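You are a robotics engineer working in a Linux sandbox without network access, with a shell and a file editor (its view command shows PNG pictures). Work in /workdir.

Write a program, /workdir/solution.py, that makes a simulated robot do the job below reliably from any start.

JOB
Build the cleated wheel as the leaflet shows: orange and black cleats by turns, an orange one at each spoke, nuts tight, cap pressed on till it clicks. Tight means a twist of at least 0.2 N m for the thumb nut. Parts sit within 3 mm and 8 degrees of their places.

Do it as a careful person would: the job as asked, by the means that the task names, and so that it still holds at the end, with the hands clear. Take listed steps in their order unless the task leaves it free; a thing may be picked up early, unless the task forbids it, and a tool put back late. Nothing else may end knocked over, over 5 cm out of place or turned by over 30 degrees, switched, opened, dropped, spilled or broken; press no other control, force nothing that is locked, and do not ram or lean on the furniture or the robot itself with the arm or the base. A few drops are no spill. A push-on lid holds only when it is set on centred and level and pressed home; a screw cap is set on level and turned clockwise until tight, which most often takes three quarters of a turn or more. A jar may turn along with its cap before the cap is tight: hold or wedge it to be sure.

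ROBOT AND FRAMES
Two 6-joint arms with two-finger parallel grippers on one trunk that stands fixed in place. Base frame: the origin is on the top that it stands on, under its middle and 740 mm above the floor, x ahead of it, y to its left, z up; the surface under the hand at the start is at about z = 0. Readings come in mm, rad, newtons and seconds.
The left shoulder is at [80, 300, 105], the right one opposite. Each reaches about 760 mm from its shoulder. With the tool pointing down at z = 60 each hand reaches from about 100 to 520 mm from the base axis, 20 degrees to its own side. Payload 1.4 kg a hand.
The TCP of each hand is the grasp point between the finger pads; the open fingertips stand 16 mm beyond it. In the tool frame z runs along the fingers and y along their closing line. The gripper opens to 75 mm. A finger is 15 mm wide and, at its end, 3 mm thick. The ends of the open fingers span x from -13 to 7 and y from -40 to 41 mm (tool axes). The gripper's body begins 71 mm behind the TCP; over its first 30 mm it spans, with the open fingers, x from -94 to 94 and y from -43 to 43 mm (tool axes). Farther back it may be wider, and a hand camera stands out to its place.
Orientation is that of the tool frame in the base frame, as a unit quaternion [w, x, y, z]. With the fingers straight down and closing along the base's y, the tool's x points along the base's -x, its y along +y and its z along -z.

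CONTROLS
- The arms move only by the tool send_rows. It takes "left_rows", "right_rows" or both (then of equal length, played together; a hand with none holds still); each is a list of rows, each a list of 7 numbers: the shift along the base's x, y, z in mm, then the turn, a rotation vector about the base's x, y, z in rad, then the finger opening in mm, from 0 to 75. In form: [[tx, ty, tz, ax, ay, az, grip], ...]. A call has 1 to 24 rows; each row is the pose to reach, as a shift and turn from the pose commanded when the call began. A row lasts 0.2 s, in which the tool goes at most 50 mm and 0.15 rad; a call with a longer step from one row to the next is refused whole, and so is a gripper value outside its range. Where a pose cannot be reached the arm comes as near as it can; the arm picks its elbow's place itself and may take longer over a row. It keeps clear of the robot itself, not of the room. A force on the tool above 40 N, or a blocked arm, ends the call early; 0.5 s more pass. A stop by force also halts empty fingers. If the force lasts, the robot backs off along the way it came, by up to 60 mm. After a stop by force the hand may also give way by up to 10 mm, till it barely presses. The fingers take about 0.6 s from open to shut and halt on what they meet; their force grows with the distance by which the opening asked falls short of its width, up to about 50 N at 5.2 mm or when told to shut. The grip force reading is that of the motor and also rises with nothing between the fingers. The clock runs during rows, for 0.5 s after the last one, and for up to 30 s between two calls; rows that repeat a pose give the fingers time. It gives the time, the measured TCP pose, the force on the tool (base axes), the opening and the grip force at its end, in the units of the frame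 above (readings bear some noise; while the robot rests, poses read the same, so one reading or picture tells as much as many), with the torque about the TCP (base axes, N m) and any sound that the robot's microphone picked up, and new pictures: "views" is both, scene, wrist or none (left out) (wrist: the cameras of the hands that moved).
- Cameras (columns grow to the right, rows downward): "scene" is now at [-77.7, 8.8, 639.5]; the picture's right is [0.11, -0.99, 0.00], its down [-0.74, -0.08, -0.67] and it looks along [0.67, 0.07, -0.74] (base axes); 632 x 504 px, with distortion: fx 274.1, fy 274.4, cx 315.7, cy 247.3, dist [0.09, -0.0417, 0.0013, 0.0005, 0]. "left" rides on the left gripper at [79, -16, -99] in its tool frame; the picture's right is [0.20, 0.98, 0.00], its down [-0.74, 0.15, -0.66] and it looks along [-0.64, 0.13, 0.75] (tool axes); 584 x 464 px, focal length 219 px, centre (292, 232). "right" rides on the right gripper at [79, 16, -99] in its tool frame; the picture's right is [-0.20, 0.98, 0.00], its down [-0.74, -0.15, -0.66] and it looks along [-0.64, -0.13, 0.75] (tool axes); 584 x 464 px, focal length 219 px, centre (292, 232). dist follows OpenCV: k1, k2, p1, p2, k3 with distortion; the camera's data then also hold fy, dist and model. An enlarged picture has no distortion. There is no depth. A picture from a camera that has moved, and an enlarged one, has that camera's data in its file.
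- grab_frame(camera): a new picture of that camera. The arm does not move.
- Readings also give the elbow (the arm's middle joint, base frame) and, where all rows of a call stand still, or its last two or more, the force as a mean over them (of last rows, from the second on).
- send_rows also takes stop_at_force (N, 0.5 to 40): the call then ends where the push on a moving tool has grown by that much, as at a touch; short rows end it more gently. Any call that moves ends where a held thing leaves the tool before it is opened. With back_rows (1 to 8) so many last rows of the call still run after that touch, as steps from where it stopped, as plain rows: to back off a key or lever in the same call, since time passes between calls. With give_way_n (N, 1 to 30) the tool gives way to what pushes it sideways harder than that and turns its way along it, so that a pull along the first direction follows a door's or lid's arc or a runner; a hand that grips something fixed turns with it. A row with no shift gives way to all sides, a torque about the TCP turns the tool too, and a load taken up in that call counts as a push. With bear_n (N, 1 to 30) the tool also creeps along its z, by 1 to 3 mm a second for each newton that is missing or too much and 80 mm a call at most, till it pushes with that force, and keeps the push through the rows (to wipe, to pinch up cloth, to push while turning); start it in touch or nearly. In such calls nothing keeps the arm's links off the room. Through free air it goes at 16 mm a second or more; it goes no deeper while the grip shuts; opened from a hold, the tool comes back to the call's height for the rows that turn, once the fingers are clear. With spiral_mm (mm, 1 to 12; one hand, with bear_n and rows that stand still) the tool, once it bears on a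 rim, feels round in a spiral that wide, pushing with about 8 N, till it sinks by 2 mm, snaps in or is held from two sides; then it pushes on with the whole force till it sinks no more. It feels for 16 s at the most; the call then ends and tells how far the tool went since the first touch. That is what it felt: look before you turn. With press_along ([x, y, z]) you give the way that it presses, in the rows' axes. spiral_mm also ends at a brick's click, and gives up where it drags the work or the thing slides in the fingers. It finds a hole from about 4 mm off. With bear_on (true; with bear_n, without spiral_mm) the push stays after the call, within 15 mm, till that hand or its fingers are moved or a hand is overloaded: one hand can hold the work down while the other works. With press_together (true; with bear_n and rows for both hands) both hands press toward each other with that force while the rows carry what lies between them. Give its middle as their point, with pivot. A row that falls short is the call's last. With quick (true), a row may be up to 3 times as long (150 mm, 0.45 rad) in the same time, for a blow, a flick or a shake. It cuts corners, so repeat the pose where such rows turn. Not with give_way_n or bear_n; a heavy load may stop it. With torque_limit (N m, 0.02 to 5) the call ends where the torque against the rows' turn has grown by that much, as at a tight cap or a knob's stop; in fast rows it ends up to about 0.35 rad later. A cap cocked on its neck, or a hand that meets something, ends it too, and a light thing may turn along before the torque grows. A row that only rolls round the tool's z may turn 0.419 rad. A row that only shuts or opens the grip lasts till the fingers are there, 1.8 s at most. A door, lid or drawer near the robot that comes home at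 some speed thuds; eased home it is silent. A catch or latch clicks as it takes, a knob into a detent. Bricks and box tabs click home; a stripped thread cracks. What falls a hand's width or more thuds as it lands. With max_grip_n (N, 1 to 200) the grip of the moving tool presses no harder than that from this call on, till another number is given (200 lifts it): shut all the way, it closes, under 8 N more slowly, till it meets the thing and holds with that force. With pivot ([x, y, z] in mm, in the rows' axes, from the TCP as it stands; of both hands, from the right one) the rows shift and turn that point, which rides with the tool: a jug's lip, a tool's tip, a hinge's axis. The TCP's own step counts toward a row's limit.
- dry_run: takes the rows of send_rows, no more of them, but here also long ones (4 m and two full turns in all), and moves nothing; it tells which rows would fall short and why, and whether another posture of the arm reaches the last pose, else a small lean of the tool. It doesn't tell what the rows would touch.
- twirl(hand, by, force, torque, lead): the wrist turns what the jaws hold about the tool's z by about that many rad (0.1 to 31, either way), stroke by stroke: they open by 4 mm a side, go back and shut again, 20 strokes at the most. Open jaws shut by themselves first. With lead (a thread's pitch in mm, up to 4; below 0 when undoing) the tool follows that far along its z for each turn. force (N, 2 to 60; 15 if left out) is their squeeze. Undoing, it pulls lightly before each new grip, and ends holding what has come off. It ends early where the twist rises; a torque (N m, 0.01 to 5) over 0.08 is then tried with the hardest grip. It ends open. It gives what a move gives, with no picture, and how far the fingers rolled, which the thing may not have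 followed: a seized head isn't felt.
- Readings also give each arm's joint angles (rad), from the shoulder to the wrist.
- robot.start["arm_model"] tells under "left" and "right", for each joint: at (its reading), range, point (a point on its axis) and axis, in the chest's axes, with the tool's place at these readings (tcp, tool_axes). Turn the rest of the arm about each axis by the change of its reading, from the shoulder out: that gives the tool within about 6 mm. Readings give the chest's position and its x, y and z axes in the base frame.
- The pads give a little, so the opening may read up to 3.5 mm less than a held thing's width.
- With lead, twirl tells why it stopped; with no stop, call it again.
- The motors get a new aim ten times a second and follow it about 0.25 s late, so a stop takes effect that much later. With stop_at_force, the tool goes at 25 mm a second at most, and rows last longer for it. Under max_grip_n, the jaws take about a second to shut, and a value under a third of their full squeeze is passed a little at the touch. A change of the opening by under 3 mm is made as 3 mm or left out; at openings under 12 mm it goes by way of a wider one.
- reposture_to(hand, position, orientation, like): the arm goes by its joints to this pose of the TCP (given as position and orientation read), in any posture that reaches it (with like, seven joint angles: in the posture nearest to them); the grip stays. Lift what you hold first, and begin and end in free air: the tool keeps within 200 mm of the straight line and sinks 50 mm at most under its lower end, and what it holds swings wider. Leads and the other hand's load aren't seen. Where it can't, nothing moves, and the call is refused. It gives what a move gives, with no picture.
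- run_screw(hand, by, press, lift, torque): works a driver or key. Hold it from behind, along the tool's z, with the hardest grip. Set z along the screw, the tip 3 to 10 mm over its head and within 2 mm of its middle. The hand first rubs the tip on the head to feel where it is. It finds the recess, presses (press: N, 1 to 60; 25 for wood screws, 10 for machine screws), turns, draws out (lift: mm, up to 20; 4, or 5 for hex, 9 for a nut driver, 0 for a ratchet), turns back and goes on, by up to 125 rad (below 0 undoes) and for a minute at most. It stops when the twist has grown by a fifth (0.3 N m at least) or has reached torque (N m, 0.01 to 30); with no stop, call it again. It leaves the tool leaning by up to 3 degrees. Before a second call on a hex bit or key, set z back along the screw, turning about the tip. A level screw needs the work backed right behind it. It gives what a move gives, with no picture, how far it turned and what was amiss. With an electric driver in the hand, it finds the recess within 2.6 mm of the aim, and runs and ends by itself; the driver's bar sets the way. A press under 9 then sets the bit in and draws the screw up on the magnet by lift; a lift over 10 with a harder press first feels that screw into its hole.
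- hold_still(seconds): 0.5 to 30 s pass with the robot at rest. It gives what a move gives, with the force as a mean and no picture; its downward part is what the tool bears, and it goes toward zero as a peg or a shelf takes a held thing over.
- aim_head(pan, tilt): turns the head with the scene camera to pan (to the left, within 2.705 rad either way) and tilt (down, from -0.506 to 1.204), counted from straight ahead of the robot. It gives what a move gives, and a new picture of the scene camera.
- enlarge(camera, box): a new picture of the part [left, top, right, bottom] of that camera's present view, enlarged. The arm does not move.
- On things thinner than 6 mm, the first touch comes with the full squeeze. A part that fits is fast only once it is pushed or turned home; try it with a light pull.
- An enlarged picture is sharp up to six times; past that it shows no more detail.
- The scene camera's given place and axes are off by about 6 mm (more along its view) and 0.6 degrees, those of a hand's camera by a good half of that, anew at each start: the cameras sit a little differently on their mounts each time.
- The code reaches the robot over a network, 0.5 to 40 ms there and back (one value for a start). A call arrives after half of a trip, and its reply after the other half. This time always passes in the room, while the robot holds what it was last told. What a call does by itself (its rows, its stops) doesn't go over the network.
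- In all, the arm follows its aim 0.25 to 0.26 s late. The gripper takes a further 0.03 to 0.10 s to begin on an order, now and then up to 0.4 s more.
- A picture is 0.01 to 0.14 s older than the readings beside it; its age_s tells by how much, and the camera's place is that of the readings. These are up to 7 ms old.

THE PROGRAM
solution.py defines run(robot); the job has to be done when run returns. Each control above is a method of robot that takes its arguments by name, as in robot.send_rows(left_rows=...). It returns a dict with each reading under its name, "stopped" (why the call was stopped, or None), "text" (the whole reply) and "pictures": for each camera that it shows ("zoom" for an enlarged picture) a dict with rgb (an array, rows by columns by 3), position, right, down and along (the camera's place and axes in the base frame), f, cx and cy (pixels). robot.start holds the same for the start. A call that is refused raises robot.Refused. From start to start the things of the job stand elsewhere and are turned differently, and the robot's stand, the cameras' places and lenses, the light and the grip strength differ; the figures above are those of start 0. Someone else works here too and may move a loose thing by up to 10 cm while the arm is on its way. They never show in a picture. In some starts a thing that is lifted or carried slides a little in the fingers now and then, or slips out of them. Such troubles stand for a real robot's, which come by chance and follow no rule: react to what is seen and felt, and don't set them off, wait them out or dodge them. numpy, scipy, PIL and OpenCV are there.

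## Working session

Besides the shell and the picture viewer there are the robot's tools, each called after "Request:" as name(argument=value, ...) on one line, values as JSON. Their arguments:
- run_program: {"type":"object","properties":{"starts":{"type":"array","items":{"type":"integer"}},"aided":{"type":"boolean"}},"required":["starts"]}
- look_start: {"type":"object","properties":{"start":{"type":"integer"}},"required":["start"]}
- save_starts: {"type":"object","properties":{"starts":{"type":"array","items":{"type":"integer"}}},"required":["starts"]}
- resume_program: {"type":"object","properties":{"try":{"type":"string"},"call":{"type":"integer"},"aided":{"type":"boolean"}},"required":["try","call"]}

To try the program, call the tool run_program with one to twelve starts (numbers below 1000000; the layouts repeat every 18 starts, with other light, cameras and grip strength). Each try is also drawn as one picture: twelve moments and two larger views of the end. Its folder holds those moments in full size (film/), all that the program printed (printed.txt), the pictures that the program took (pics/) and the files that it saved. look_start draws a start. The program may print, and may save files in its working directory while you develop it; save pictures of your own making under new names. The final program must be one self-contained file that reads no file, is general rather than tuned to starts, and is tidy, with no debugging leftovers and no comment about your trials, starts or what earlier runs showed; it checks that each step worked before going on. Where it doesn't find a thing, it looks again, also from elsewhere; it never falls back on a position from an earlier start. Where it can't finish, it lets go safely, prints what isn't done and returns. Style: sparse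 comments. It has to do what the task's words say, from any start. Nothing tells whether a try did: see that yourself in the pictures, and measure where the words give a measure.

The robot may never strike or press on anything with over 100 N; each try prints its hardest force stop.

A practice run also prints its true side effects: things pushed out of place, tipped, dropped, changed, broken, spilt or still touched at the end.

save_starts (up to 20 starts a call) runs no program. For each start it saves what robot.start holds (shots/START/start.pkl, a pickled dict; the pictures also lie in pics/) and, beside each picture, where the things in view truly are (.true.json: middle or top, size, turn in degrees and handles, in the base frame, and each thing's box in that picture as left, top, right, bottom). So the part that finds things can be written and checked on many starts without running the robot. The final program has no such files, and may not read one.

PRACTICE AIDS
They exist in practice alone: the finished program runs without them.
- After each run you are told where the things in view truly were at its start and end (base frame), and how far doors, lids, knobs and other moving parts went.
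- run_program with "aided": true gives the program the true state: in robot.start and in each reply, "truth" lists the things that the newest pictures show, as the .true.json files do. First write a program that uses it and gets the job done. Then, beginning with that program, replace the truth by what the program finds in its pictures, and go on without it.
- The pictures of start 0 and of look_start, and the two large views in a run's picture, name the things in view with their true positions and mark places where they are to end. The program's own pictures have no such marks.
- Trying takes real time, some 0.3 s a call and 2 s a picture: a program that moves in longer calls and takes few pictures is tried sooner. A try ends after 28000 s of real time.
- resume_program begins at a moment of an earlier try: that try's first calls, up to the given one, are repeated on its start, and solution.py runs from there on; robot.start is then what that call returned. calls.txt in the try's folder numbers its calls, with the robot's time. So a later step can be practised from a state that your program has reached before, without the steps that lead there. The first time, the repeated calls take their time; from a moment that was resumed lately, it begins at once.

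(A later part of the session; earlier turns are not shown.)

```bash
cd /workdir && wc p/*.py && cat p/8_job.py
```

```text
   145    553   4178 p/1_geometry.py
   360   2273  17484 p/2_shapes.py
   181   1345  10025 p/3_vision.py
   118    488   4404 p/4_belief.py
   243   1731  13608 p/5_arm.py
   212   1471  11851 p/6_scene.py
   111    747   6150 p/6b_shots.py
   234   1458  12762 p/7_paths.py
   535   3090  27690 p/8_job.py
  2139  13156 108152 total
# ---------------------------------------------------------------- the job

NUDGED = np.array([8, 8, 0, 0, 0, 0.1])
SLIPPED = np.array([2.5, 2.5, 3, 0.07, 0.07, 0.1])
RAISED = np.array([0, 0, 10, 0, 0, 0])
GRIPPED = [0.7, 0.7, 0.4, 0.012, 0.012, 0.03]
SEATED = [0.4, 0.4, 0.3, 0.003, 0.003, 0.01]
FINGER_ROOM = 14
REGRIP_COST = 2.0
SHOVE = 60
FLEX = 0.45  # mm by which the readings overstate the travel, per newton
TIGHT = 0.24  # N m, with the wrist's own friction


class Seat:
    """Where a part belongs on its holder.

    over, entry and release are heights above that place: to come in at, to first meet the holder at, to let go at.
    """

    def __init__(self, holder, T, over, entry, release=0.0, push_fit=False):
        self.holder, self.local = holder, T
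        self.over, self.entry, self.release, self.push_fit = over, entry, release, push_fit

    def at(self, x=None):
        return self.holder.at(x) @ self.local


class Planner(Workspace):
    """Chooses arms and grips, and places on the table to change them at."""

    def effort(self, arm, part, tools, widths, heights, least_room=0.05, graze=0):
        """The cost of tool poses at a part, each also raised by the heights; infinite where they won't do."""
        tilt = np.arccos(np.clip(-tools[..., 2, 2], -1, 1))
        cost, solids = np.full(tilt.shape, np.inf), self.solids(part)
        downward = np.argwhere(tilt < 1.1)
        q, room = arm.solve(up(heights)[:, None] @ tools[tuple(downward.T)])
        room = room.min(0)
        reachable = np.flatnonzero(room > least_room)
        for first in range(0, len(reachable), 500):
            n = reachable[first:first + 500]
            i = tuple(downward[n].T)
            fingers, hand = self.clearance(arm, q[0, n], widths[i[-1]] + FINGER_ROOM, solids)
            strain = 0.06 / room[n] + 1 / np.maximum(fingers, 0.5) + 6 / np.maximum(hand, 3) + tilt[i] * (0.5 + 2 * tilt[i])
            own = np.min([self.clearance(arm, postures[n], 75, arm.guarded()) for postures in q], (0, 1))
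            across = np.maximum(norm(tools[i][:, :3, 3] - arm.base, axis=1) - 400, 0) * (tools[i][:, 0, 3] < arm.base[0] + 20)
            strain += np.maximum(10 - own, 0) ** 2 / 60 + across / 30 + arm.dread(q[0, n])
            cost[i] = np.where((fingers > -graze) & (hand > 4), strain + (fingers < 0) * (5 - 2 * fingers), np.inf)
        return cost

    def strain(self, arm, part, holds, poses, heights, **limits):
        """The cost per pose of the part, symmetry and hold."""
        tools = np.reshape(poses, (-1, 1, 1, 4, 4)) @ part.shape.symmetry[:, None] @ holds.poses
        return self.effort(arm, part, tools, holds.widths, heights, **limits)

    def picking(self, part, poses, graze=0):
        """The cost per arm, pose, symmetry and grip. The open fingers may brush things by graze."""
        return np.array([self.strain(arm, part, part.shape.grips, poses, [0, 15], graze=graze) for arm in self.arms])

    def seating(self, arm, part, holds, seat, **limits):
        low_camera = 20 * np.maximum(-(part.shape.symmetry[:, None] @ holds.poses)[..., 2, 0] - 0.72, 0)
        return self.strain(arm, part, holds, seat.at(), [seat.release, seat.over], **limits)[0] + low_camera

    def finishing(self, part, seat):
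        """The cost per arm and grip of going straight to the seat."""
        grips = part.shape.grips
        return np.array([self.seating(arm, part, grips, seat).min(0) + grips.costs for arm in self.arms])

    def rests(self, part):
        """Poses for the part on free places of the table, handy for either arm or for both."""
        points = GRID[::6, ::6].reshape(-1, 3)
        edge = (self.table_half - abs(apply(inv(self.table), points)[:, :2])).min(1)
        gap = np.minimum(distances(points + Z, self.solids(part, -1000), 130), edge)
        far = np.array([abs(norm((points - arm.base)[:, :2], axis=1) - 300) for arm in self.arms])
        chosen = []
        for cost in [far.max(0)] * 3 + [far[0], far[1]] * 3:
            cost = np.where(gap > part.shape.reach + 15, cost - 2 * gap, np.inf)
            if np.isfinite(cost).any():
                chosen.append(shift(points[cost.argmin()]) @ turn(Z, angles(12))[:, None] @ np.array(part.shape.rests))
                gap[norm(points - points[cost.argmin()], axis=1) < 70] = 0
        return np.reshape(chosen, (-1, 4, 4))

    def outlook(self, part, seat, rests):
        """The cost of finishing by way of the rests: per arm and grip when held, and per rest."""
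        at_rest = self.picking(part, rests).min(2)
        held = direct = self.finishing(part, seat)
        for _ in range(4):
            resting = (at_rest + held[:, None]).min((0, 2)) + REGRIP_COST
            held = np.minimum(direct, (at_rest + resting[:, None]).min(1, initial=np.inf) + part.shape.grips.costs)
        return held, resting

    def ways_in(self, arm, part, T, opening):
        """Clear ways to a tool pose as a far and a near offset: from above, or from the side to get under the wheel."""
        outward = unit((T[:3, 3] - self.nearest_arm(T[:3, 3]).base) * (1, 1, 0))
        side = unit(np.cross(Z, T[:3, 1]))
        above = [(50 * Z + k * outward, 20 * Z) for k in (0, 20, 40)]
        for way in above + [(50 * Z + k * side, 10 * Z + k * side) for k in both_ways(25, 45)]:
            q = np.array([arm.reach(shift(offset) @ T) for offset in dense([*way, 0 * Z], 3)])
            gaps = np.minimum(*self.clearance(arm, q, opening, self.solids(part)))
            if gaps.min() > min(gaps[-1], 3) - 1.5:
                yield way

    def admitted(self, part, holds, cost):
        """The cheapest arm, hold, width and way in that the robot's own guard admits."""
        for a, s, k in sorted(np.argwhere(np.isfinite(cost)), key=lambda i: cost[tuple(i)])[:300]:
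            arm, hold = self.arms[a], part.shape.symmetry[s] @ holds.poses[k]
            T = part.at() @ hold
            for way in self.ways_in(arm, part, T, holds.widths[k] + FINGER_ROOM):
                self.make_room(arm, [arm.reach(T)])
                if not arm.may_take(T):
                    break
                if all(arm.may_take(shift(offset) @ T) for offset in way):
                    self.note('PLAN', part.shape.name, cost[a, s, k].round(2), arm.name, k, np.degrees(np.arccos(-0.999999 * hold[2, 2])).round(), np.round(way).ravel())
                    return arm, hold, holds.widths[k], way
        raise Trouble(f'no way to get at the {part.shape.name}')

    def choose_grip(self, part, seat):
        picking = self.picking(part, part.at(), 5)[:, 0]
        direct = picking + self.finishing(part, seat)[:, None]
        with contextlib.suppress(Trouble):
            return self.admitted(part, part.shape.grips, np.where(direct < picking.min() + REGRIP_COST + 1, direct, np.inf))
        return self.admitted(part, part.shape.grips, picking + self.outlook(part, seat, self.rests(part))[0][:, None])

    def choose_shove(self, part):
        """A shift that frees a part, and a hold that puts the shut fingers or one of the open ones behind it."""
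        middle, body, options = part.middle(), apply(part.at(), part.shape.body), []
        for yaw in angles(24):
            way, holds = turn(Z, yaw)[:3, 1], Holds()
            path = shift(np.outer(np.linspace(0, SHOVE, 7), way))
            gaps = distances(apply(path, body), self.solids(part, -1000)).min(1)
            if gaps.min() < -4:
                continue
            behind = ((body - middle) @ way).min() - 7
            for (opening, ahead), pad in itertools.product(((0, -6), (75, 37.5)), (5, 11, 15)):
                holds.add(middle + way * (behind + ahead), opening - FINGER_ROOM, [yaw], range(-60, 61, 10), pad, rolls=(0, 180))
            tools, holds.poses = path[:, None] @ holds.poses, inv(part.at()) @ holds.poses
            cost = np.array([self.effort(arm, part, tools, holds.widths, [0, 15], graze=3) for arm in self.arms])
            cost += np.maximum(min(gaps[0], 5) - gaps, 0).sum() + min(self.picking(part, path[-2] @ part.at()).min(), 20)
            options.append((cost.max(1, keepdims=True) - gaps[-1] / 15, holds, SHOVE * way))
        for cost, holds, by in sorted(options, key=lambda option: option[0].min()):
            with contextlib.suppress(Trouble):
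                return by, *self.admitted(part, holds, np.where(cost < cost.min() + 4, cost, np.inf))
        raise Trouble(f'no way to get at the {part.shape.name}')

    def choose_place(self, arm, part, seat, regrip):
        """Where the held part goes next: a pose on the table, or None for its seat."""
        hold = Holds([inv(arm.holding())])
        hold.widths += arm.reading('opening') - 4
        cost, place = self.seating(arm, part, hold, seat, least_room=0.02), None
        if regrip or np.isinf(cost.min()):
            rests = self.rests(part)
            cost = self.strain(arm, part, hold, rests, [3, 15])[..., 0] + self.outlook(part, seat, rests)[1][:, None]
            if not np.isfinite(cost).any():
                raise Trouble(f'no place to set the {part.shape.name} down')
            cost, place = cost[cheapest(cost)[0]], rests[cheapest(cost)[0]]
        part.attach(arm, np.zeros(6), inv(part.shape.symmetry[cost.argmin()]))
        return place

    def choose_pair(self, parts, seats):
        """Matches like parts to their seats and gives the next pair.

        Fallen parts and hard seats come early, parts that are hard to get at late.
        """
        picking = np.array([self.picking(part, part.at()).min((1, 2)) for part in parts])
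        finishing = np.array([self.finishing(parts[0], seat) for seat in seats])
        cost = np.minimum((picking[:, None] + finishing).min((2, 3)), 10)
        haste = [part.lost * (200 if norm(part.middle() - self.stand.middle()) < 120 else 20) for part in parts]
        haste -= 2 * np.minimum(picking.min((1, 2)), 50)
        i, k = max(zip(*linear_sum_assignment(cost)), key=lambda pair: cost[pair] % 10 + haste[pair[0]])
        return parts[i], seats[k]


class Job(Planner):
    def approach(self, arm, T, opening):
        arm.opening = opening
        self.go(arm, arm.reach(T))

    def close_in(self, arm, part, hold, near):
        """Brings the fingers to a part, looking at it on the way."""
        for offset in (near, 0 * Z):
            if not self.look(arm.eye, part, part.in_own_axes(NUDGED)) and not (part.lost and len(arm.mishaps) > 2):
                part.lose()
                raise Trouble(f'the {part.shape.name} is not where it was')
            T = shift(offset) @ part.at() @ hold
            arm.glide(T)
            if (arm.at() - T)[2, 3] > 8:
                part.lose()
                raise Trouble(f'something is in the way to the {part.shape.name}')

    def pick(self, part, arm, grip, width, way):
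        rooms = FINGER_ROOM - np.array([0, 3, 6])
        gaps = self.clearance(arm, np.tile(arm.reach(part.at() @ grip), (3, 1)), width + rooms, self.solids(part, -100))[0]
        self.approach(arm, shift(way[0]) @ part.at() @ grip, width + rooms[np.minimum(gaps, 2).argmax()])
        if part.parent is self.rack:
            self.look(arm.eye, self.rack, NUDGED)
        self.close_in(arm, part, grip, way[1])
        self.look(arm.eye, part)
        arm.creep(part.at() @ grip, 10 * Z, 1.5)
        arm.grip(0)
        self.note('PICK', width, gaps, arm.reading('opening'))
        if abs(arm.reading('opening') - width + 1.2) > 3.5:
            part.lose()
            raise Trouble(f'missed the {part.shape.name}')
        part.attach(arm, GRIPPED)
        part.local = shift(-Y * (part.local @ grip)[1, 3]) @ part.local
        arm.held = part
        self.draw_out(arm, part)
        arm.glide(shift(1.2 * way[0] - way[1] * (1, 1, 0)) @ arm.at())
        self.look(arm.eye, part, SLIPPED)

    def draw_out(self, arm, part):
        """Brings the fingers, and a fallen part in them, out from under the wheel."""
        P = arm.balls(arm.joints(), arm.reading('opening'))[0]
        P = np.vstack([P, apply(part.at(), part.shape.corners)] if arm.held else [P]) - self.stand.at()[:3, 3]
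        under = WHEEL_RADIUS + 4 - norm(P[P[:, 2] < DISC_TOP, :2], axis=1).min(initial=np.inf)
        if under > 0 and P[:, 2].min() < 20 and part.lost:
            arm.glide(shift(under * unit((arm.at() - self.stand.at())[:3, 3] * (1, 1, 0)) + 2 * Z) @ arm.at(), 30)

    def shove(self, part, by, arm, hold, width, way):
        self.note('SHOVE', by, width, (part.at() @ hold)[:3].round(2).tolist())
        self.approach(arm, shift(way[0]) @ part.at() @ hold, width + FINGER_ROOM)
        self.close_in(arm, part, hold, way[1])
        part.put(shift(by) @ part.at(), np.zeros(6))
        part.lose()
        arm.glide(part.at() @ hold, 30, push=0)

    def let_go(self, arm, T, sigma, holder=None):
        arm.grip(arm.reading('opening') + 11)
        arm.held.put(T, sigma, holder)
        arm.held = None
        arm.glide(up(50) @ arm.at())
        self.belief.fade(arm.slack, 0, SLACK)

    def set_down(self, arm, part, T):
        self.note('SETDOWN', T[:3].round(2).tolist())
        self.go(arm, arm.reach(up(50) @ T @ inv(arm.holding())))
        self.look(arm.eye, part, SLIPPED)
        arm.carry(up(10) @ T)
        self.look(arm.eye, part, SLIPPED)
        arm.carry(up(-3) @ T, 20, push=0)
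        self.let_go(arm, T, np.zeros(6))
        part.lay(T, RESTING)

    def look_at_wheel(self, eye):
        view = self.frame(eye, self.stand, 0)
        for part in (self.stand, self.drum, self.plate):
            if part.seat or part is self.stand:
                self.measure(view, eye, part)

    def miss(self, arm, part, seat, both_eyes=True):
        """Looks how far the held part is from its seat."""
        part.blur([0.15, 0.15, 0.15, 0.003, 0.003, 0.005])
        self.look_at_wheel(arm.eye)
        if not self.look(arm.eye, part, SLIPPED):
            self.look(arm.eye, part, 2.5 * SLIPPED)
        if both_eyes and self.in_sight(self.head.first, self.head, apply(part.at(), part.shape.body), part).mean() > 0.3:
            self.look(self.head, part)
        miss = untwist(part.seen_from(seat)())
        self.note('miss', miss * (1, 1, 1, 1000, 1000, 1000))
        return miss

    def align(self, arm, part, seat, goal, tolerance):
        for n in range(4):
            miss = self.miss(arm, part, seat, n == 0) - np.r_[goal, 0, 0, 0]
            if abs(miss[2]) < 3.5 and norm(miss[:2]) < (1.5 + 0.2 * n) * tolerance:
                return
            if norm(miss[:3]) > 4 or norm(miss[3:]) > 0.02 or norm(miss[:2]) > 1.5:
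                arm.carry(seat.at() @ shift(goal), 40)
            arm.creep(seat.at() @ shift(goal) @ inv(arm.holding()), arm.holding()[:3, 3], tolerance)

    def sink(self, arm, seat, contact, most, wiggle=True):
        """Pushes a part down its seat, harder whenever nothing gives, then wiggling it to and fro.

        contact is the part's pose in the tool.
        """
        def height():
            return (inv(seat.at()) @ arm.at() @ contact)[2, 3]

        force, twists = 0, [0] + [0.2, -0.2, 0.3, -0.3, 0.3, -0.3, 0] * wiggle
        while twists and not arm.snapped and height() > -3 - FLEX * (force + 5):
            before = height()
            goal = seat.at() @ up(before - 6) @ turn(Z, twists[0]) @ inv(contact)
            if not twists[0] or arm.solve(goal)[1] > 0.02 and arm.may_take(goal):
                arm.glide(goal, 20, push=force)
            self.note('SINK', force, height().round(1), arm.reading('contact_force'), len(twists))
            if before - height() < 3:
                if max(arm.reading('contact_force')[2], force - 3) < most:
                    force += 3
                elif not twists.pop(0):
                    force -= 6
        arm.relax()

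    def skirt(self, arm, goal):
        """Leads the tool round the open drum on its way to a pose at the far side."""
        here, there = (np.array([arm.at(), goal])[:, :2, 3] - self.drum.at()[:2, 3]) @ (1, 1j)
        swing = np.angle(here / there)
        via = shift((*polar(125, np.angle(there) + swing / 2) - (there.real, there.imag), 0)) @ goal
        q, room = arm.solve(via[None])
        if abs(swing) > 1.5 and room > 0.05 and min(self.clearance(arm, q, 40, self.solids() + arm.guarded())) > MARGIN:
            with contextlib.suppress(NoWay):
                self.go(arm, q[0])

    def insert(self, arm, part, seat):
        over = seat.at() @ up(seat.over + 10) @ inv(arm.holding())
        if part in self.cleats:
            self.skirt(arm, over)
        self.go(arm, arm.reach(over))
        self.align(arm, part, seat, seat.over * Z, 3)
        caught = max(seat.entry - 12, (seat.entry + seat.release) / 2)
        for attempt in range(8):
            offset = level([polar(0.6 * np.sqrt(max(attempt - 1, 0)), 2.4 * attempt)], 0)[0]
            arm.carry(seat.at() @ shift(offset + (seat.entry + 5) * Z), 40)
            self.belief.fade(arm.slack, attempt == 0, SLACK)
            self.align(arm, part, seat, offset + (seat.entry + 4.5) * Z, 0.5)
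            arm.carry(seat.at() @ shift(offset + (seat.entry - 12) * Z), 20, push=0)
            self.note('PECK', untwist(part.seen_from(seat)()) * (1, 1, 1, 1000, 1000, 1000))
            felt = part.seen_from(seat)()[:3, 3]
            if seat.push_fit and norm(felt[:2]) < 2.2:
                self.sink(arm, seat, arm.holding(), 18)
            elif seat.release + 2 < felt[2] < seat.entry - 6.5:
                arm.carry(seat.at() @ up(seat.release - 4), 30, push=0)
            self.belief.blur(arm.slack, [1.5, 1.5, 2.5, 0.012, 0.012, 0.012])
            miss = self.miss(arm, part, seat)
            if arm.snapped or miss[2] < caught or seat.push_fit and norm(miss[:2]) < 1 and miss[2] < seat.entry - 1:
                break
            if abs(miss[2] - seat.entry) < 3 + 2 * attempt:
                # It stands on the rim, which tells its height and so its depth in the picture.
                on_rim = up(seat.entry - 0.2 - miss[2]) @ twist(miss)
                self.belief.update(part.seen_from(seat), on_rim, covariance([1e3, 1e3, 0.3, 10, 10, 10]))
                self.note('RIM', untwist(part.seen_from(seat)()) * (1, 1, 1, 1000, 1000, 1000))
        else:
            raise Misfit(f'the {part.shape.name} does not go in')
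        part.seat = seat
        self.let_go(arm, seat.local @ up(seat.release * (part.shape is NUT)), SEATED, seat.holder)

    def height(self, part):
        """Looks how high a part stands on its seat."""
        arm = min(self.arms, key=lambda arm: norm(arm.at()[:3, 3] - part.middle()))
        for roll in (None, 0):
            if roll is None or self.face(arm, part.middle(), 200, roll):
                self.look_at_wheel(arm.eye)
                part.blur(RAISED / 5)
                if sum(self.look(eye, part, RAISED) for eye in (arm.eye, self.head)) > 0.45:
                    self.note('SEATED', untwist(part.seen_from(part.seat)()) * (1, 1, 1, 1000, 1000, 1000))
                    return part.seen_from(part.seat)()[2, 3]
        part.lose()
        raise Trouble(f'the {part.shape.name} is not in its place')

    def stroke(self, arm, nut):
        """The postures on the nut along the longest clockwise stroke."""
        T = nut.at() @ turn(Z, -angles(72))
        q, room = arm.solve(T @ NUT.grips.poses[0] @ inv(twist(self.belief.x[arm.slack])))
        fingers, hand = self.clearance(arm, q, 38, self.solids(nut))
        good = (room > 0.025) & (fingers > 1) & (hand > 10)
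        lengths = [np.roll(good, -first).argmin() for first in range(72)]
        return np.roll(q, -np.argmax(lengths), 0)[:max(lengths)]

    def tighten(self, nut):
        """Runs a nut down with a light grip, then turns it with the full grip till the twist shows that it is tight."""
        arm = max(self.arms, key=lambda arm: len(self.stroke(arm, nut)) - norm(nut.middle() - arm.base) / 100)
        q = self.stroke(arm, nut)
        if len(q) < 10:
            raise Trouble('no room to turn a thumb nut')
        grip = inv(nut.at()) @ arm.chain(q[len(q) // 2])[-1]
        self.approach(arm, up(30) @ nut.at() @ grip, 38)
        self.look_at_wheel(arm.eye)
        arm.glide(nut.at() @ grip)
        down = False
        for _ in range(6 + 500 // len(q)):
            q = self.stroke(arm, nut)
            arm.follow(q[abs(q[:, 5] - arm.joints()[5]).argmin()::-1], rate=1.6)
            arm.grip(0, 200 if down else 30)
            twists = []
            for posture in q[1:9 * down]:
                arm.follow([posture], push=0)
                twists.append(arm.reading('moment')[2])
            self.note('TWISTS', np.array(twists), arm.reading('grip_force'))
            if down and np.mean(twists[-5:]) > TIGHT:
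                arm.grip(38)
                arm.glide(up(50) @ arm.at())
                return
            arm.follow(q[8 * down:], push=0, rate=1.6)
            down = arm.reading('moment')[2] > 0.11
            self.note('STROKE', len(q), arm.reading('moment'), nut.seen_from(nut.seat)()[2, 3].round(1))
            nut.local = nut.local @ up(-np.clip(nut.seen_from(nut.seat)()[2, 3], 0, (len(q) - 1) / 72))
            arm.grip(36)
        raise Trouble('a thumb nut does not get tight')

    def press(self, part):
        """Presses a part down its seat with the fingertips."""
        pushes = part.shape.pushes
        cost = np.array([self.strain(arm, part, pushes, part.at(), [5, 10])[0] + pushes.costs for arm in self.arms])
        arm, push, width, _ = self.admitted(part, pushes, cost)
        self.approach(arm, up(25) @ part.at() @ push, width)
        self.look_at_wheel(arm.eye)
        arm.glide(up(6) @ part.at() @ push, 40)
        arm.creep(up(6) @ part.at() @ push, TIP * Z, 0.7)
        stuck = part is self.cap or part is self.bearing and bool(part.seen_from(part.seat)()[2, 3] > 1)
        self.sink(arm, part.seat, inv(push), 27 if part.seat.push_fit else 7, stuck)
        arm.glide(up(40) @ arm.at())
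        arm.grip(50)

    def settle(self, part):
        """Checks a part that was let go on its seat, and brings it home."""
        if part.shape is NUT:
            self.height(part)
            self.tighten(part)
        for presses in range(4):
            if presses:
                self.press(part)
            fast = {CAP: any(arm.snapped for arm in self.arms), BEARING: presses}.get(part.shape, True)
            if self.height(part) < (3 if presses else 2) and fast:
                return
        raise Trouble(f'the {part.shape.name} does not go home')

    def back_off(self, part, seat):
        """Gets the hands clear after a trouble. A part that has left the fingers over its seat may have dropped in."""
        for arm in self.arms:
            arm.mishaps.append(arm.joints())
            if arm.held:
                arm.grip(0)
            if arm.held and arm.reading('opening') < 3:
                arm.held = None
                self.check_seat(part, seat, seat.over + 15) or part.lose()
            if distances(arm.at()[:3, 3], self.solids()) < 65:
                if not arm.held:
                    arm.grip(arm.reading('opening') + 10)
                self.draw_out(arm, part)
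                arm.glide(up(50) @ arm.at())
                self.belief.fade(arm.slack, 0, SLACK)

    @staticmethod
    def check_seat(part, seat, height):
        """Takes a part that is in line with its seat, below a height, to be on it."""
        T = part.seen_from(seat)() @ part.shape.symmetry
        miss = untwist(T)
        if ((norm(miss[:, :2], axis=1) < 4) & (abs(miss[:, 2]) < height) & (norm(miss[:, 3:], axis=1) < 0.2)).any():
            part.put(seat.local, SEATED, seat.holder)
            part.seat = seat
        return part.seat

    def fetch(self, part, seat):
        """Picks a part up. One that cannot be gripped, or that was missed again and again, is shoved elsewhere first."""
        part.tries, plan = part.tries + 1, None
        if part.tries % 5:
            with contextlib.suppress(Trouble):
                plan = self.choose_grip(part, seat)
        if not plan:
            self.shove(part, *self.choose_shove(part))
            raise Trouble(f'the {part.shape.name} cannot be gripped where it lies')
        self.pick(part, *plan)
        part.tries = 0

    def bring(self, part, seat, regrip):
        for _ in range(5):
            if part.seat:
                return self.settle(part)
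            if part.parent not in self.arms:
                self.fetch(part, seat)
                regrip = False
            place = self.choose_place(part.parent, part, seat, regrip)
            if place is None:
                self.insert(part.parent, part, seat)
            else:
                self.set_down(part.parent, part, place)
        raise Trouble(f'no grip brings the {part.shape.name} to its place')

    def install(self, parts, seats):
        """Puts one of the like parts on one of the seats, and gives these two."""
        for arm in self.arms:
            arm.mishaps.clear()
        (part, seat), reason = self.choose_pair(parts, seats), None
        for attempt in range(14):
            try:
                if attempt:
                    self.back_off(part, seat)
                if not part.found:
                    self.search([part])
                    self.check_seat(part, seat, seat.entry - 5)
                    for knocked in self.parts:
                        if not knocked.found and not knocked.done:
                            self.locate(knocked, knocked.middle(), 90)
                if attempt and not part.seat and part.parent not in self.arms:
                    part, seat = self.choose_pair(parts, seats)
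                self.bring(part, seat, attempt > 1 or isinstance(reason, Misfit))
                return part, seat
            except self.troubles as trouble:
                self.note('TROUBLE', trouble)
                reason = trouble
        self.put_aside(part, seat)
        raise reason

    def put_aside(self, part, seat):
        for _ in range(3):
            with contextlib.suppress(*self.troubles):
                self.back_off(part, seat)
                if part.parent in self.arms:
                    self.set_down(part.parent, part, self.choose_place(part.parent, part, seat, True))
                return

    def steps(self):
        slots = [Seat(self.drum, turn(Z, angle) @ shift(66 * X), 54, 46, 24) for angle in angles(12)]
        return [([self.drum], [Seat(self.stand, up(34), 92, 66.5)]),
                (self.cleats[:6], slots[1::2]),
                (self.cleats[6:], slots[::2]),
                ([self.plate], [Seat(self.stand, up(80), 46, 20.5)]),
                (self.nuts, [Seat(self.stand, shift((*stud, 84)), 30, 16.5, 6) for stud in STUDS]),
                ([self.bearing], [Seat(self.stand, up(84), 46, 36, push_fit=True)]),
                ([self.cap], [Seat(self.stand, up(110), 20, 9.5, push_fit=True)])]

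    def build(self):
        self.survey()
        self.note('CK', self)
        for parts, seats in self.steps():
            while seats:
                part, seat = self.install([part for part in parts if not part.done], seats)
                seats.remove(seat)
                part.done = True
                self.note('CK', self)

    def note(self, *words):
        pass


def run(robot):
    job = Job(robot)
    try:
        job.build()
        print('The wheel is built.')
    except job.troubles as trouble:
        left_over = [part.shape.name for parts, _ in job.steps() for part in parts if not part.done]
        print(f'Gave up: {trouble}. Not done:', ', '.join(left_over))
    for _ in range(3):
        with contextlib.suppress(*job.troubles):
            return job.park_both()
```

View /workdir/runs/072_start228/film/08_466s.png

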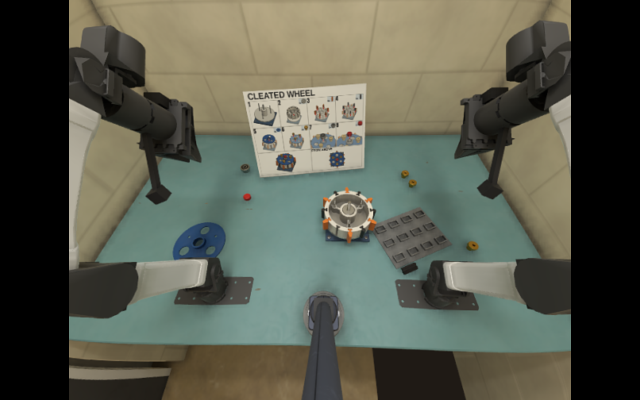

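```bash
cd /workdir && cat tools/cases.py | head -60; cat p/7_paths.py
```

```text
import sys,glob,pickle,os; sys.path.insert(0,'/workdir/tools')
from load import load
S=load()
import numpy as np,cv2
np.set_printoptions(precision=2,suppress=True,linewidth=200)
SH={v.name:v for v in vars(S).values() if isinstance(v,S.Shape)}
def restore(path):
    class U(pickle.Unpickler):
        def persistent_load(s,i): return None if i=='ROB' else SH[i]
    return U(open(path,'rb')).load()[0]
def cases(pat='056_*'):
    for f in sorted(glob.glob(f'/workdir/runs/{pat}/data/*.pkl')):
        c=pickle.load(open(f,'rb')); c['dir']=os.path.dirname(os.path.dirname(f)); c['name']=c['dir'].split('start')[1]+'/'+os.path.basename(f)[:-4]; yield c
def grid(ims,cols,scale,out='/workdir/tmp/a.png'):
    ims=[cv2.resize(np.clip(i,0,255).astype('u1'),(int(584*scale),int(464*scale)),interpolation=cv2.INTER_AREA) for i in ims]
    ims+=[ims[0]*0]*(-len(ims)%cols)
    cv2.imwrite(out,np.vstack([np.hstack(ims[k:k+cols]) for k in range(0,len(ims),cols)])[...,::-1])
# ---------------------------------------------------------------- getting about

MARGIN = 25.0
GUARD = 20.0  # the robot keeps its arms about this far apart
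RESTING = [2.5, 2.5, 0.7, 0.04, 0.04, 0.08]
LOCATED = [1, 1, 1, 0.03, 0.03, 0.04]


class Workspace(Scene):
    """Moves the arms without touching anything."""

    def solids(self, skip=None, floor=-2.0):
        solids = placed(self.known(skip)) + [(up(floor - 1000), (9000, 9000, 1000, 0))]
        robot = inv(self.table)[:3, 3]
        for way in (X, -X, Y, -Y):
            edge = abs(way[:2]) @ self.table_half
            if edge - robot @ way > 300:
                solids.append((self.table @ shift(way * (edge + 2000)), (2000, 2000, 2000, 0)))
        return solids

    def obstacles(self, arm):
        """What a travelling arm keeps off: the solids, the other arm and the layer in which unseen things may lie."""
        other = self.other(arm)
        centres, radii = other.balls(other.joints(), other.opening)
        own = arm.guarded() + [(other.at() @ shift((-44, 0, -45)), (50, 50, 70, GUARD))]
        own += [(shift(centre), (0, 0, r, r + GUARD)) for centre, r in zip(centres, radii) if r > 20]
        return self.solids(floor=30 if self.stand.found else SPINDLE_TOP) + own

    def other(self, arm):
        return self.arms[arm is self.arms[0]]

    def nearest_arm(self, point):
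        return min(self.arms, key=lambda arm: norm(point - arm.base))

    @staticmethod
    def clearance(arm, q, opening, solids, load=np.zeros((0, 3))):
        """How far the fingers with their load, and the rest of the arm, are from the nearest solid, per posture."""
        centres, radii = arm.balls(q, opening)
        upper_arm, fingers = centres[:, -4:], len(load) + 2 * len(FINGER_BALLS)
        centres = np.concatenate([apply(arm.chain(q)[-1], load), centres[:, :-4]], 1)
        gaps = norm(centres[:, :, None] - upper_arm[:, None], axis=3).min(2) - 45
        gaps[:, -4:] = np.inf
        gaps = np.minimum(gaps, distances(centres, solids, 85)) - np.r_[np.zeros(len(load)), radii[:-4]]
        return gaps[:, :fingers].min(1), gaps[:, fingers:].min(1)

    def travel(self, arm, goal):
        start, solids = arm.joints(), self.obstacles(arm)
        load = apply(arm.holding(), arm.held.shape.corners) if arm.held else np.zeros((0, 3))
        opening = max(arm.opening, arm.reading('opening'))

        def drawn_back(q, rise, pull, aside=0):
            T = arm.chain(q)[-1]
            inward = unit((arm.base - T[:3, 3]) * (1, 1, 0))
            with contextlib.suppress(Trouble):
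                return arm.reach(shift(rise * Z + pull * inward + aside * np.cross(Z, inward)) @ T)
            return q

        def batches():
            yield 1, [[]]
            ends = [(drawn_back(start, *way), drawn_back(goal, *way)) for way in lattice((0, 30, 70, 120), (0, 70, 150))]
            yield 1, [vias for a, b in ends for vias in ([a], [b], [a, b])]
            for tolerance in (10, 20, 1000):
                ways = RANDOM.uniform((-20, -100, -60), (250, 250, 60), (50, 2, 3))
                yield tolerance, [[drawn_back(start, *a), drawn_back(goal, *b)] for a, b in ways]

        def judge(vias):
            q = dense([start, *vias, goal], 24)
            gap = np.minimum(*self.clearance(arm, q, opening, solids, load))
            far = np.r_[0, np.cumsum(norm(np.diff(q, axis=0) * (300, 300, 300, 150, 150, 80), axis=1))]
            need = np.minimum(MARGIN, np.minimum(gap[0] + 0.2 * far, gap[-1] + 0.2 * (far[-1] - far)) - 3)
            lack = np.maximum(need - gap, 0).max() if gap.min() > min(gap[0], gap[-1], 8) - 4 else np.inf
            return far[-1] + 100 * lack, lack, vias

        routes = []
        for tolerance, batch in batches():
            routes = sorted([*routes, *map(judge, batch)], key=lambda route: (route[1] > tolerance, route[0]))
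            for _ in range(min(6, sum(lack <= tolerance for _, lack, _ in routes))):
                way = [*routes.pop(0)[2], goal]
                if 'fall short' not in arm.rehearse(way):
                    return arm.follow(way)
        arm.mishaps.append(goal)
        raise NoWay(f'no clear way for the {arm.name} arm')

    def park(self, arm, azimuth=0.0, coming=()):
        """Folds the arm up over its base, facing near the azimuth (outward is positive), clear of the other's postures."""
        other = self.other(arm)
        aside, lean = lattice(np.arange(-1.2, 2.3 - azimuth, 0.2), (0, -0.4, 0.5)).T
        q = np.array([(-azimuth - a, b - 0.35, 1.45 - b, 1.45, np.pi / 2, 0) for a, b in zip(aside, lean)])
        gap = np.minimum(*self.clearance(arm, q, 75, self.obstacles(arm)))
        merit = np.minimum(gap, MARGIN + 3) - abs(aside) - abs(lean)
        for posture in (other.joints(), *coming):
            apart = norm(arm.balls(q, 75)[0][:, :, None] - other.balls(posture, 75)[0], axis=3).min(2)
            merit += 0.05 * np.minimum(apart, 150).sum(1) + 0.3 * np.minimum(apart.min(1), 150)
        if norm(q[merit.argmax()] - arm.joints()) > 0.25:
            self.travel(arm, q[merit.argmax()])

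    def make_room(self, arm, postures=()):
        with contextlib.suppress(Trouble):
            self.park(self.other(arm), 0.3, postures)

    def go(self, arm, goal):
        self.make_room(arm, [goal])
        self.travel(arm, goal)

    def park_both(self, azimuth=0.0):
        for arm in sorted(self.arms, key=lambda arm: arm.at()[2, 3]):
            self.park(arm, azimuth)

    def face(self, arm, point, distance, roll=0.0, slant=(0, 0)):
        """Brings the hand's camera to where it sees a point beyond the fingertips, its sight slanting outward and aside."""
        self.make_room(arm)
        outward = unit((point - arm.base) * (1, 1, 0))
        aside = np.cross(Z, outward)
        lean, side, yaw, factor = lattice(np.arange(-0.2, 1.3, 0.2), np.arange(-0.75, 0.8, 0.25), angles(18), (1, 1.3, 1.7)).T
        R = (turn(aside, -lean) @ turn(outward, side) @ turn(Z, yaw) @ turn(Y, np.pi))[:, :3, :3]
        rays = R @ ((-0.34, 0, 0.94) if any(slant) else (-0.23, 0, 0.97)) * (distance * factor)[:, None]
        q, room = arm.solve(pose(R, point - rays - R @ arm.eye.local[:3, 3]))
        askew = norm(unit(rays) - unit(slant @ np.array([outward, aside]) - Z), axis=1)
        cost = abs(q[:, 5] - roll) + (8 if any(slant) else 2) * askew + 2 * factor + abs(side)
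        order = np.argsort(np.where(room > 0.05, cost, np.inf))[:min(400, (room > 0.05).sum())]
        if len(order):
            sight = distances(point - rays[order, None] * np.linspace(0.12, 1, 30)[:, None], self.solids(self.stand))
            cost[order] += 3 * (sight.min(1) < 0)
            order = order[np.minimum(*self.clearance(arm, q[order], 75, self.obstacles(arm))) > MARGIN]
        for goal in q[order[np.argsort(cost[order])[:30:10]]]:
            with contextlib.suppress(Trouble):
                arm.opening = 75.0
                self.travel(arm, goal)
                return True
        return False

    def calibrate(self, arm):
        """Learns the arm's errors from views of the stand."""
        for roll in (0, 1.3, -1.3):
            if self.face(arm, self.stand.middle(), 250, roll) and self.look(arm.eye, self.stand):
                self.look(arm.eye, self.stand)
        self.park(arm)

    def shoot(self, eye, point, radius):
        view = eye.zoom(point, radius)
        self.measure(view, eye, self.stand)
        self.measure(view, eye, self.rack, NUDGED)
        balls = [ball for arm in self.arms for ball in zip(*arm.balls(arm.joints(), arm.reading('opening')))]
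        return Shot(view, eye.at(), [(shift(at), (0, 0, r, r)) for at, r in balls if norm(at - eye.at()[:3, 3]) > 80])

    def scan(self, point, radius):
        """Pictures of a place from the head and from all round. Parts that they do not show in place count as lost."""
        arm, shots = self.nearest_arm(point), [self.shoot(self.head, point, radius)]
        for slant in ((0, 0.65), (0.7, 0), (0, -0.65), (-0.3, 0)):
            if self.face(arm, point, 145 + radius, 0, slant):
                shots.append(self.shoot(arm.eye, point, radius))
        for shot in shots:
            shot.furnish(self.known())
        for part in self.parts:
            if part.found and not part.seat and not part.shape.big and norm(part.middle() - point) < radius + 15:
                seen = sum(shot.sees(apply(part.at(), part.shape.body))[2].sum() for shot in shots)
                if seen > 60 and fit_all(part.shape, part.at(), shots)[0] < 0.28:
                    self.note('KNOCKED', part.shape.name, part.middle().round())
                    part.lose()
        return shots

    def locate(self, part, point, radius):
        """Finds the pose of a part that lies anyhow within a radius of a point."""
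        shots, hints = [], []
        for least in (0.15, 0.25):
            shots += self.scan(point, radius)
            for shot in shots:
                shot.furnish(self.known())
            merit, support, T = Hull(part.shape, shots, self.known(), point, radius).best(hints)
            self.note('HULL', part.shape, shots, point, radius, merit, support, T)
            if merit < least:
                return
            point, radius, hints = apply(T, part.shape.middle)[0], part.shape.reach + 25, [T]
        if support > 0.42:
            part.put(inv(self.stand.at()) @ T, LOCATED, self.stand)
            part.found = True

    def find_fallen(self, part, eye, view, tried):
        shape, camera = BEARING if part.shape is BLACK else part.shape, eye.at()
        colour = shape.colours[0][0]
        pattern = [(colour, 10, np.vstack([circle(shape.reach * share) for share in (0.15, 0.9 if shape.big else 0.4)])),
                   ('not ' + colour, 10, circle(shape.reach + 14))]
        points = []
        for T in spots(view, camera, pattern, [0], self.open_view(view, eye, lookalikes(shape) + [ORANGE, NUT, CAP]), 2):
            ray = np.linspace(T[:3, 3] + 10 * Z, camera[:3, 3], 150)[:100]
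            points.append(ray[self.in_sight(view, eye, ray).argmax()])
        for point in points:
            if not part.found and point[2] < 140 and sum(norm(point - other) < 25 for other in tried) < 2:
                tried.append(point)
                self.locate(part, point, part.shape.reach + 35)

    def search(self, parts):
        """Looks for parts with the head, round where they were lost, and then wherever the table has been seen least."""
        within = (abs(apply(inv(self.table), GRID)[..., :2]) < self.table_half - 40).all(2)
        likely = np.exp(-norm(GRID - (parts[0] if parts[0].lost else self.stand).middle(), axis=2) / 400)
        unseen = likely * within * (np.min([norm(GRID - arm.base, axis=2) for arm in self.arms], 0) < 550)
        behind, beside, _ = np.moveaxis(apply(inv(self.leaflet.at()), GRID), -1, 0)
        unseen[(behind > 0) & (abs(beside) < 220) & self.leaflet.found] = 0
        unseen[distances(GRID + Z, self.solids(floor=-100)) < 5] = 0
        tried = []
        for azimuth, haunts in [(0, parts[:1]), (1.0, [self.rack, self.stand])] + [(None, [])] * 16:
            if all(part.found for part in parts):
                return
            eyes = [self.head]
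            if azimuth is None:
                point = GRID[cheapest(-cv2.GaussianBlur(unseen, (0, 0), 8) * (unseen > 0))]
                unseen[norm(GRID - point, axis=2) < 80] *= 0.3
                arm = self.nearest_arm(point)
                eyes = [arm.eye, self.head] * (self.face(arm, point, 280) or self.face(arm, point, 170))
            else:
                self.park_both(azimuth)
            for eye in eyes:
                view = eye.whole()
                unseen *= 1 - 0.7 * overhead(view, eye.at(), self.open_view(view, eye, SHAPES), 10)
                for part in parts:
                    if not part.found and (part.shape.big or not part.lost):
                        self.find(part, eye, view)
                    if not part.found and part.lost:
                        self.find_fallen(part, eye, view, tried)
            for haunt in haunts:
                if parts[0].lost and not parts[0].found:
                    self.locate(parts[0], np.r_[haunt.middle()[:2], 20], 115)
        if not all(part.found for part in parts):
            raise Trouble('cannot find the ' + ', '.join(part.shape.name for part in parts if not part.found))

    def survey(self):
        for part in (self.leaflet, *self.nuts):
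            self.find(part, self.head, self.head.first)
        self.park_both()
        self.find(self.leaflet, self.head, self.head.whole())
        self.search([self.leaflet, self.stand, self.drum])
        for arm in self.arms:
            self.calibrate(arm)
        self.search(self.parts[3:10])
```

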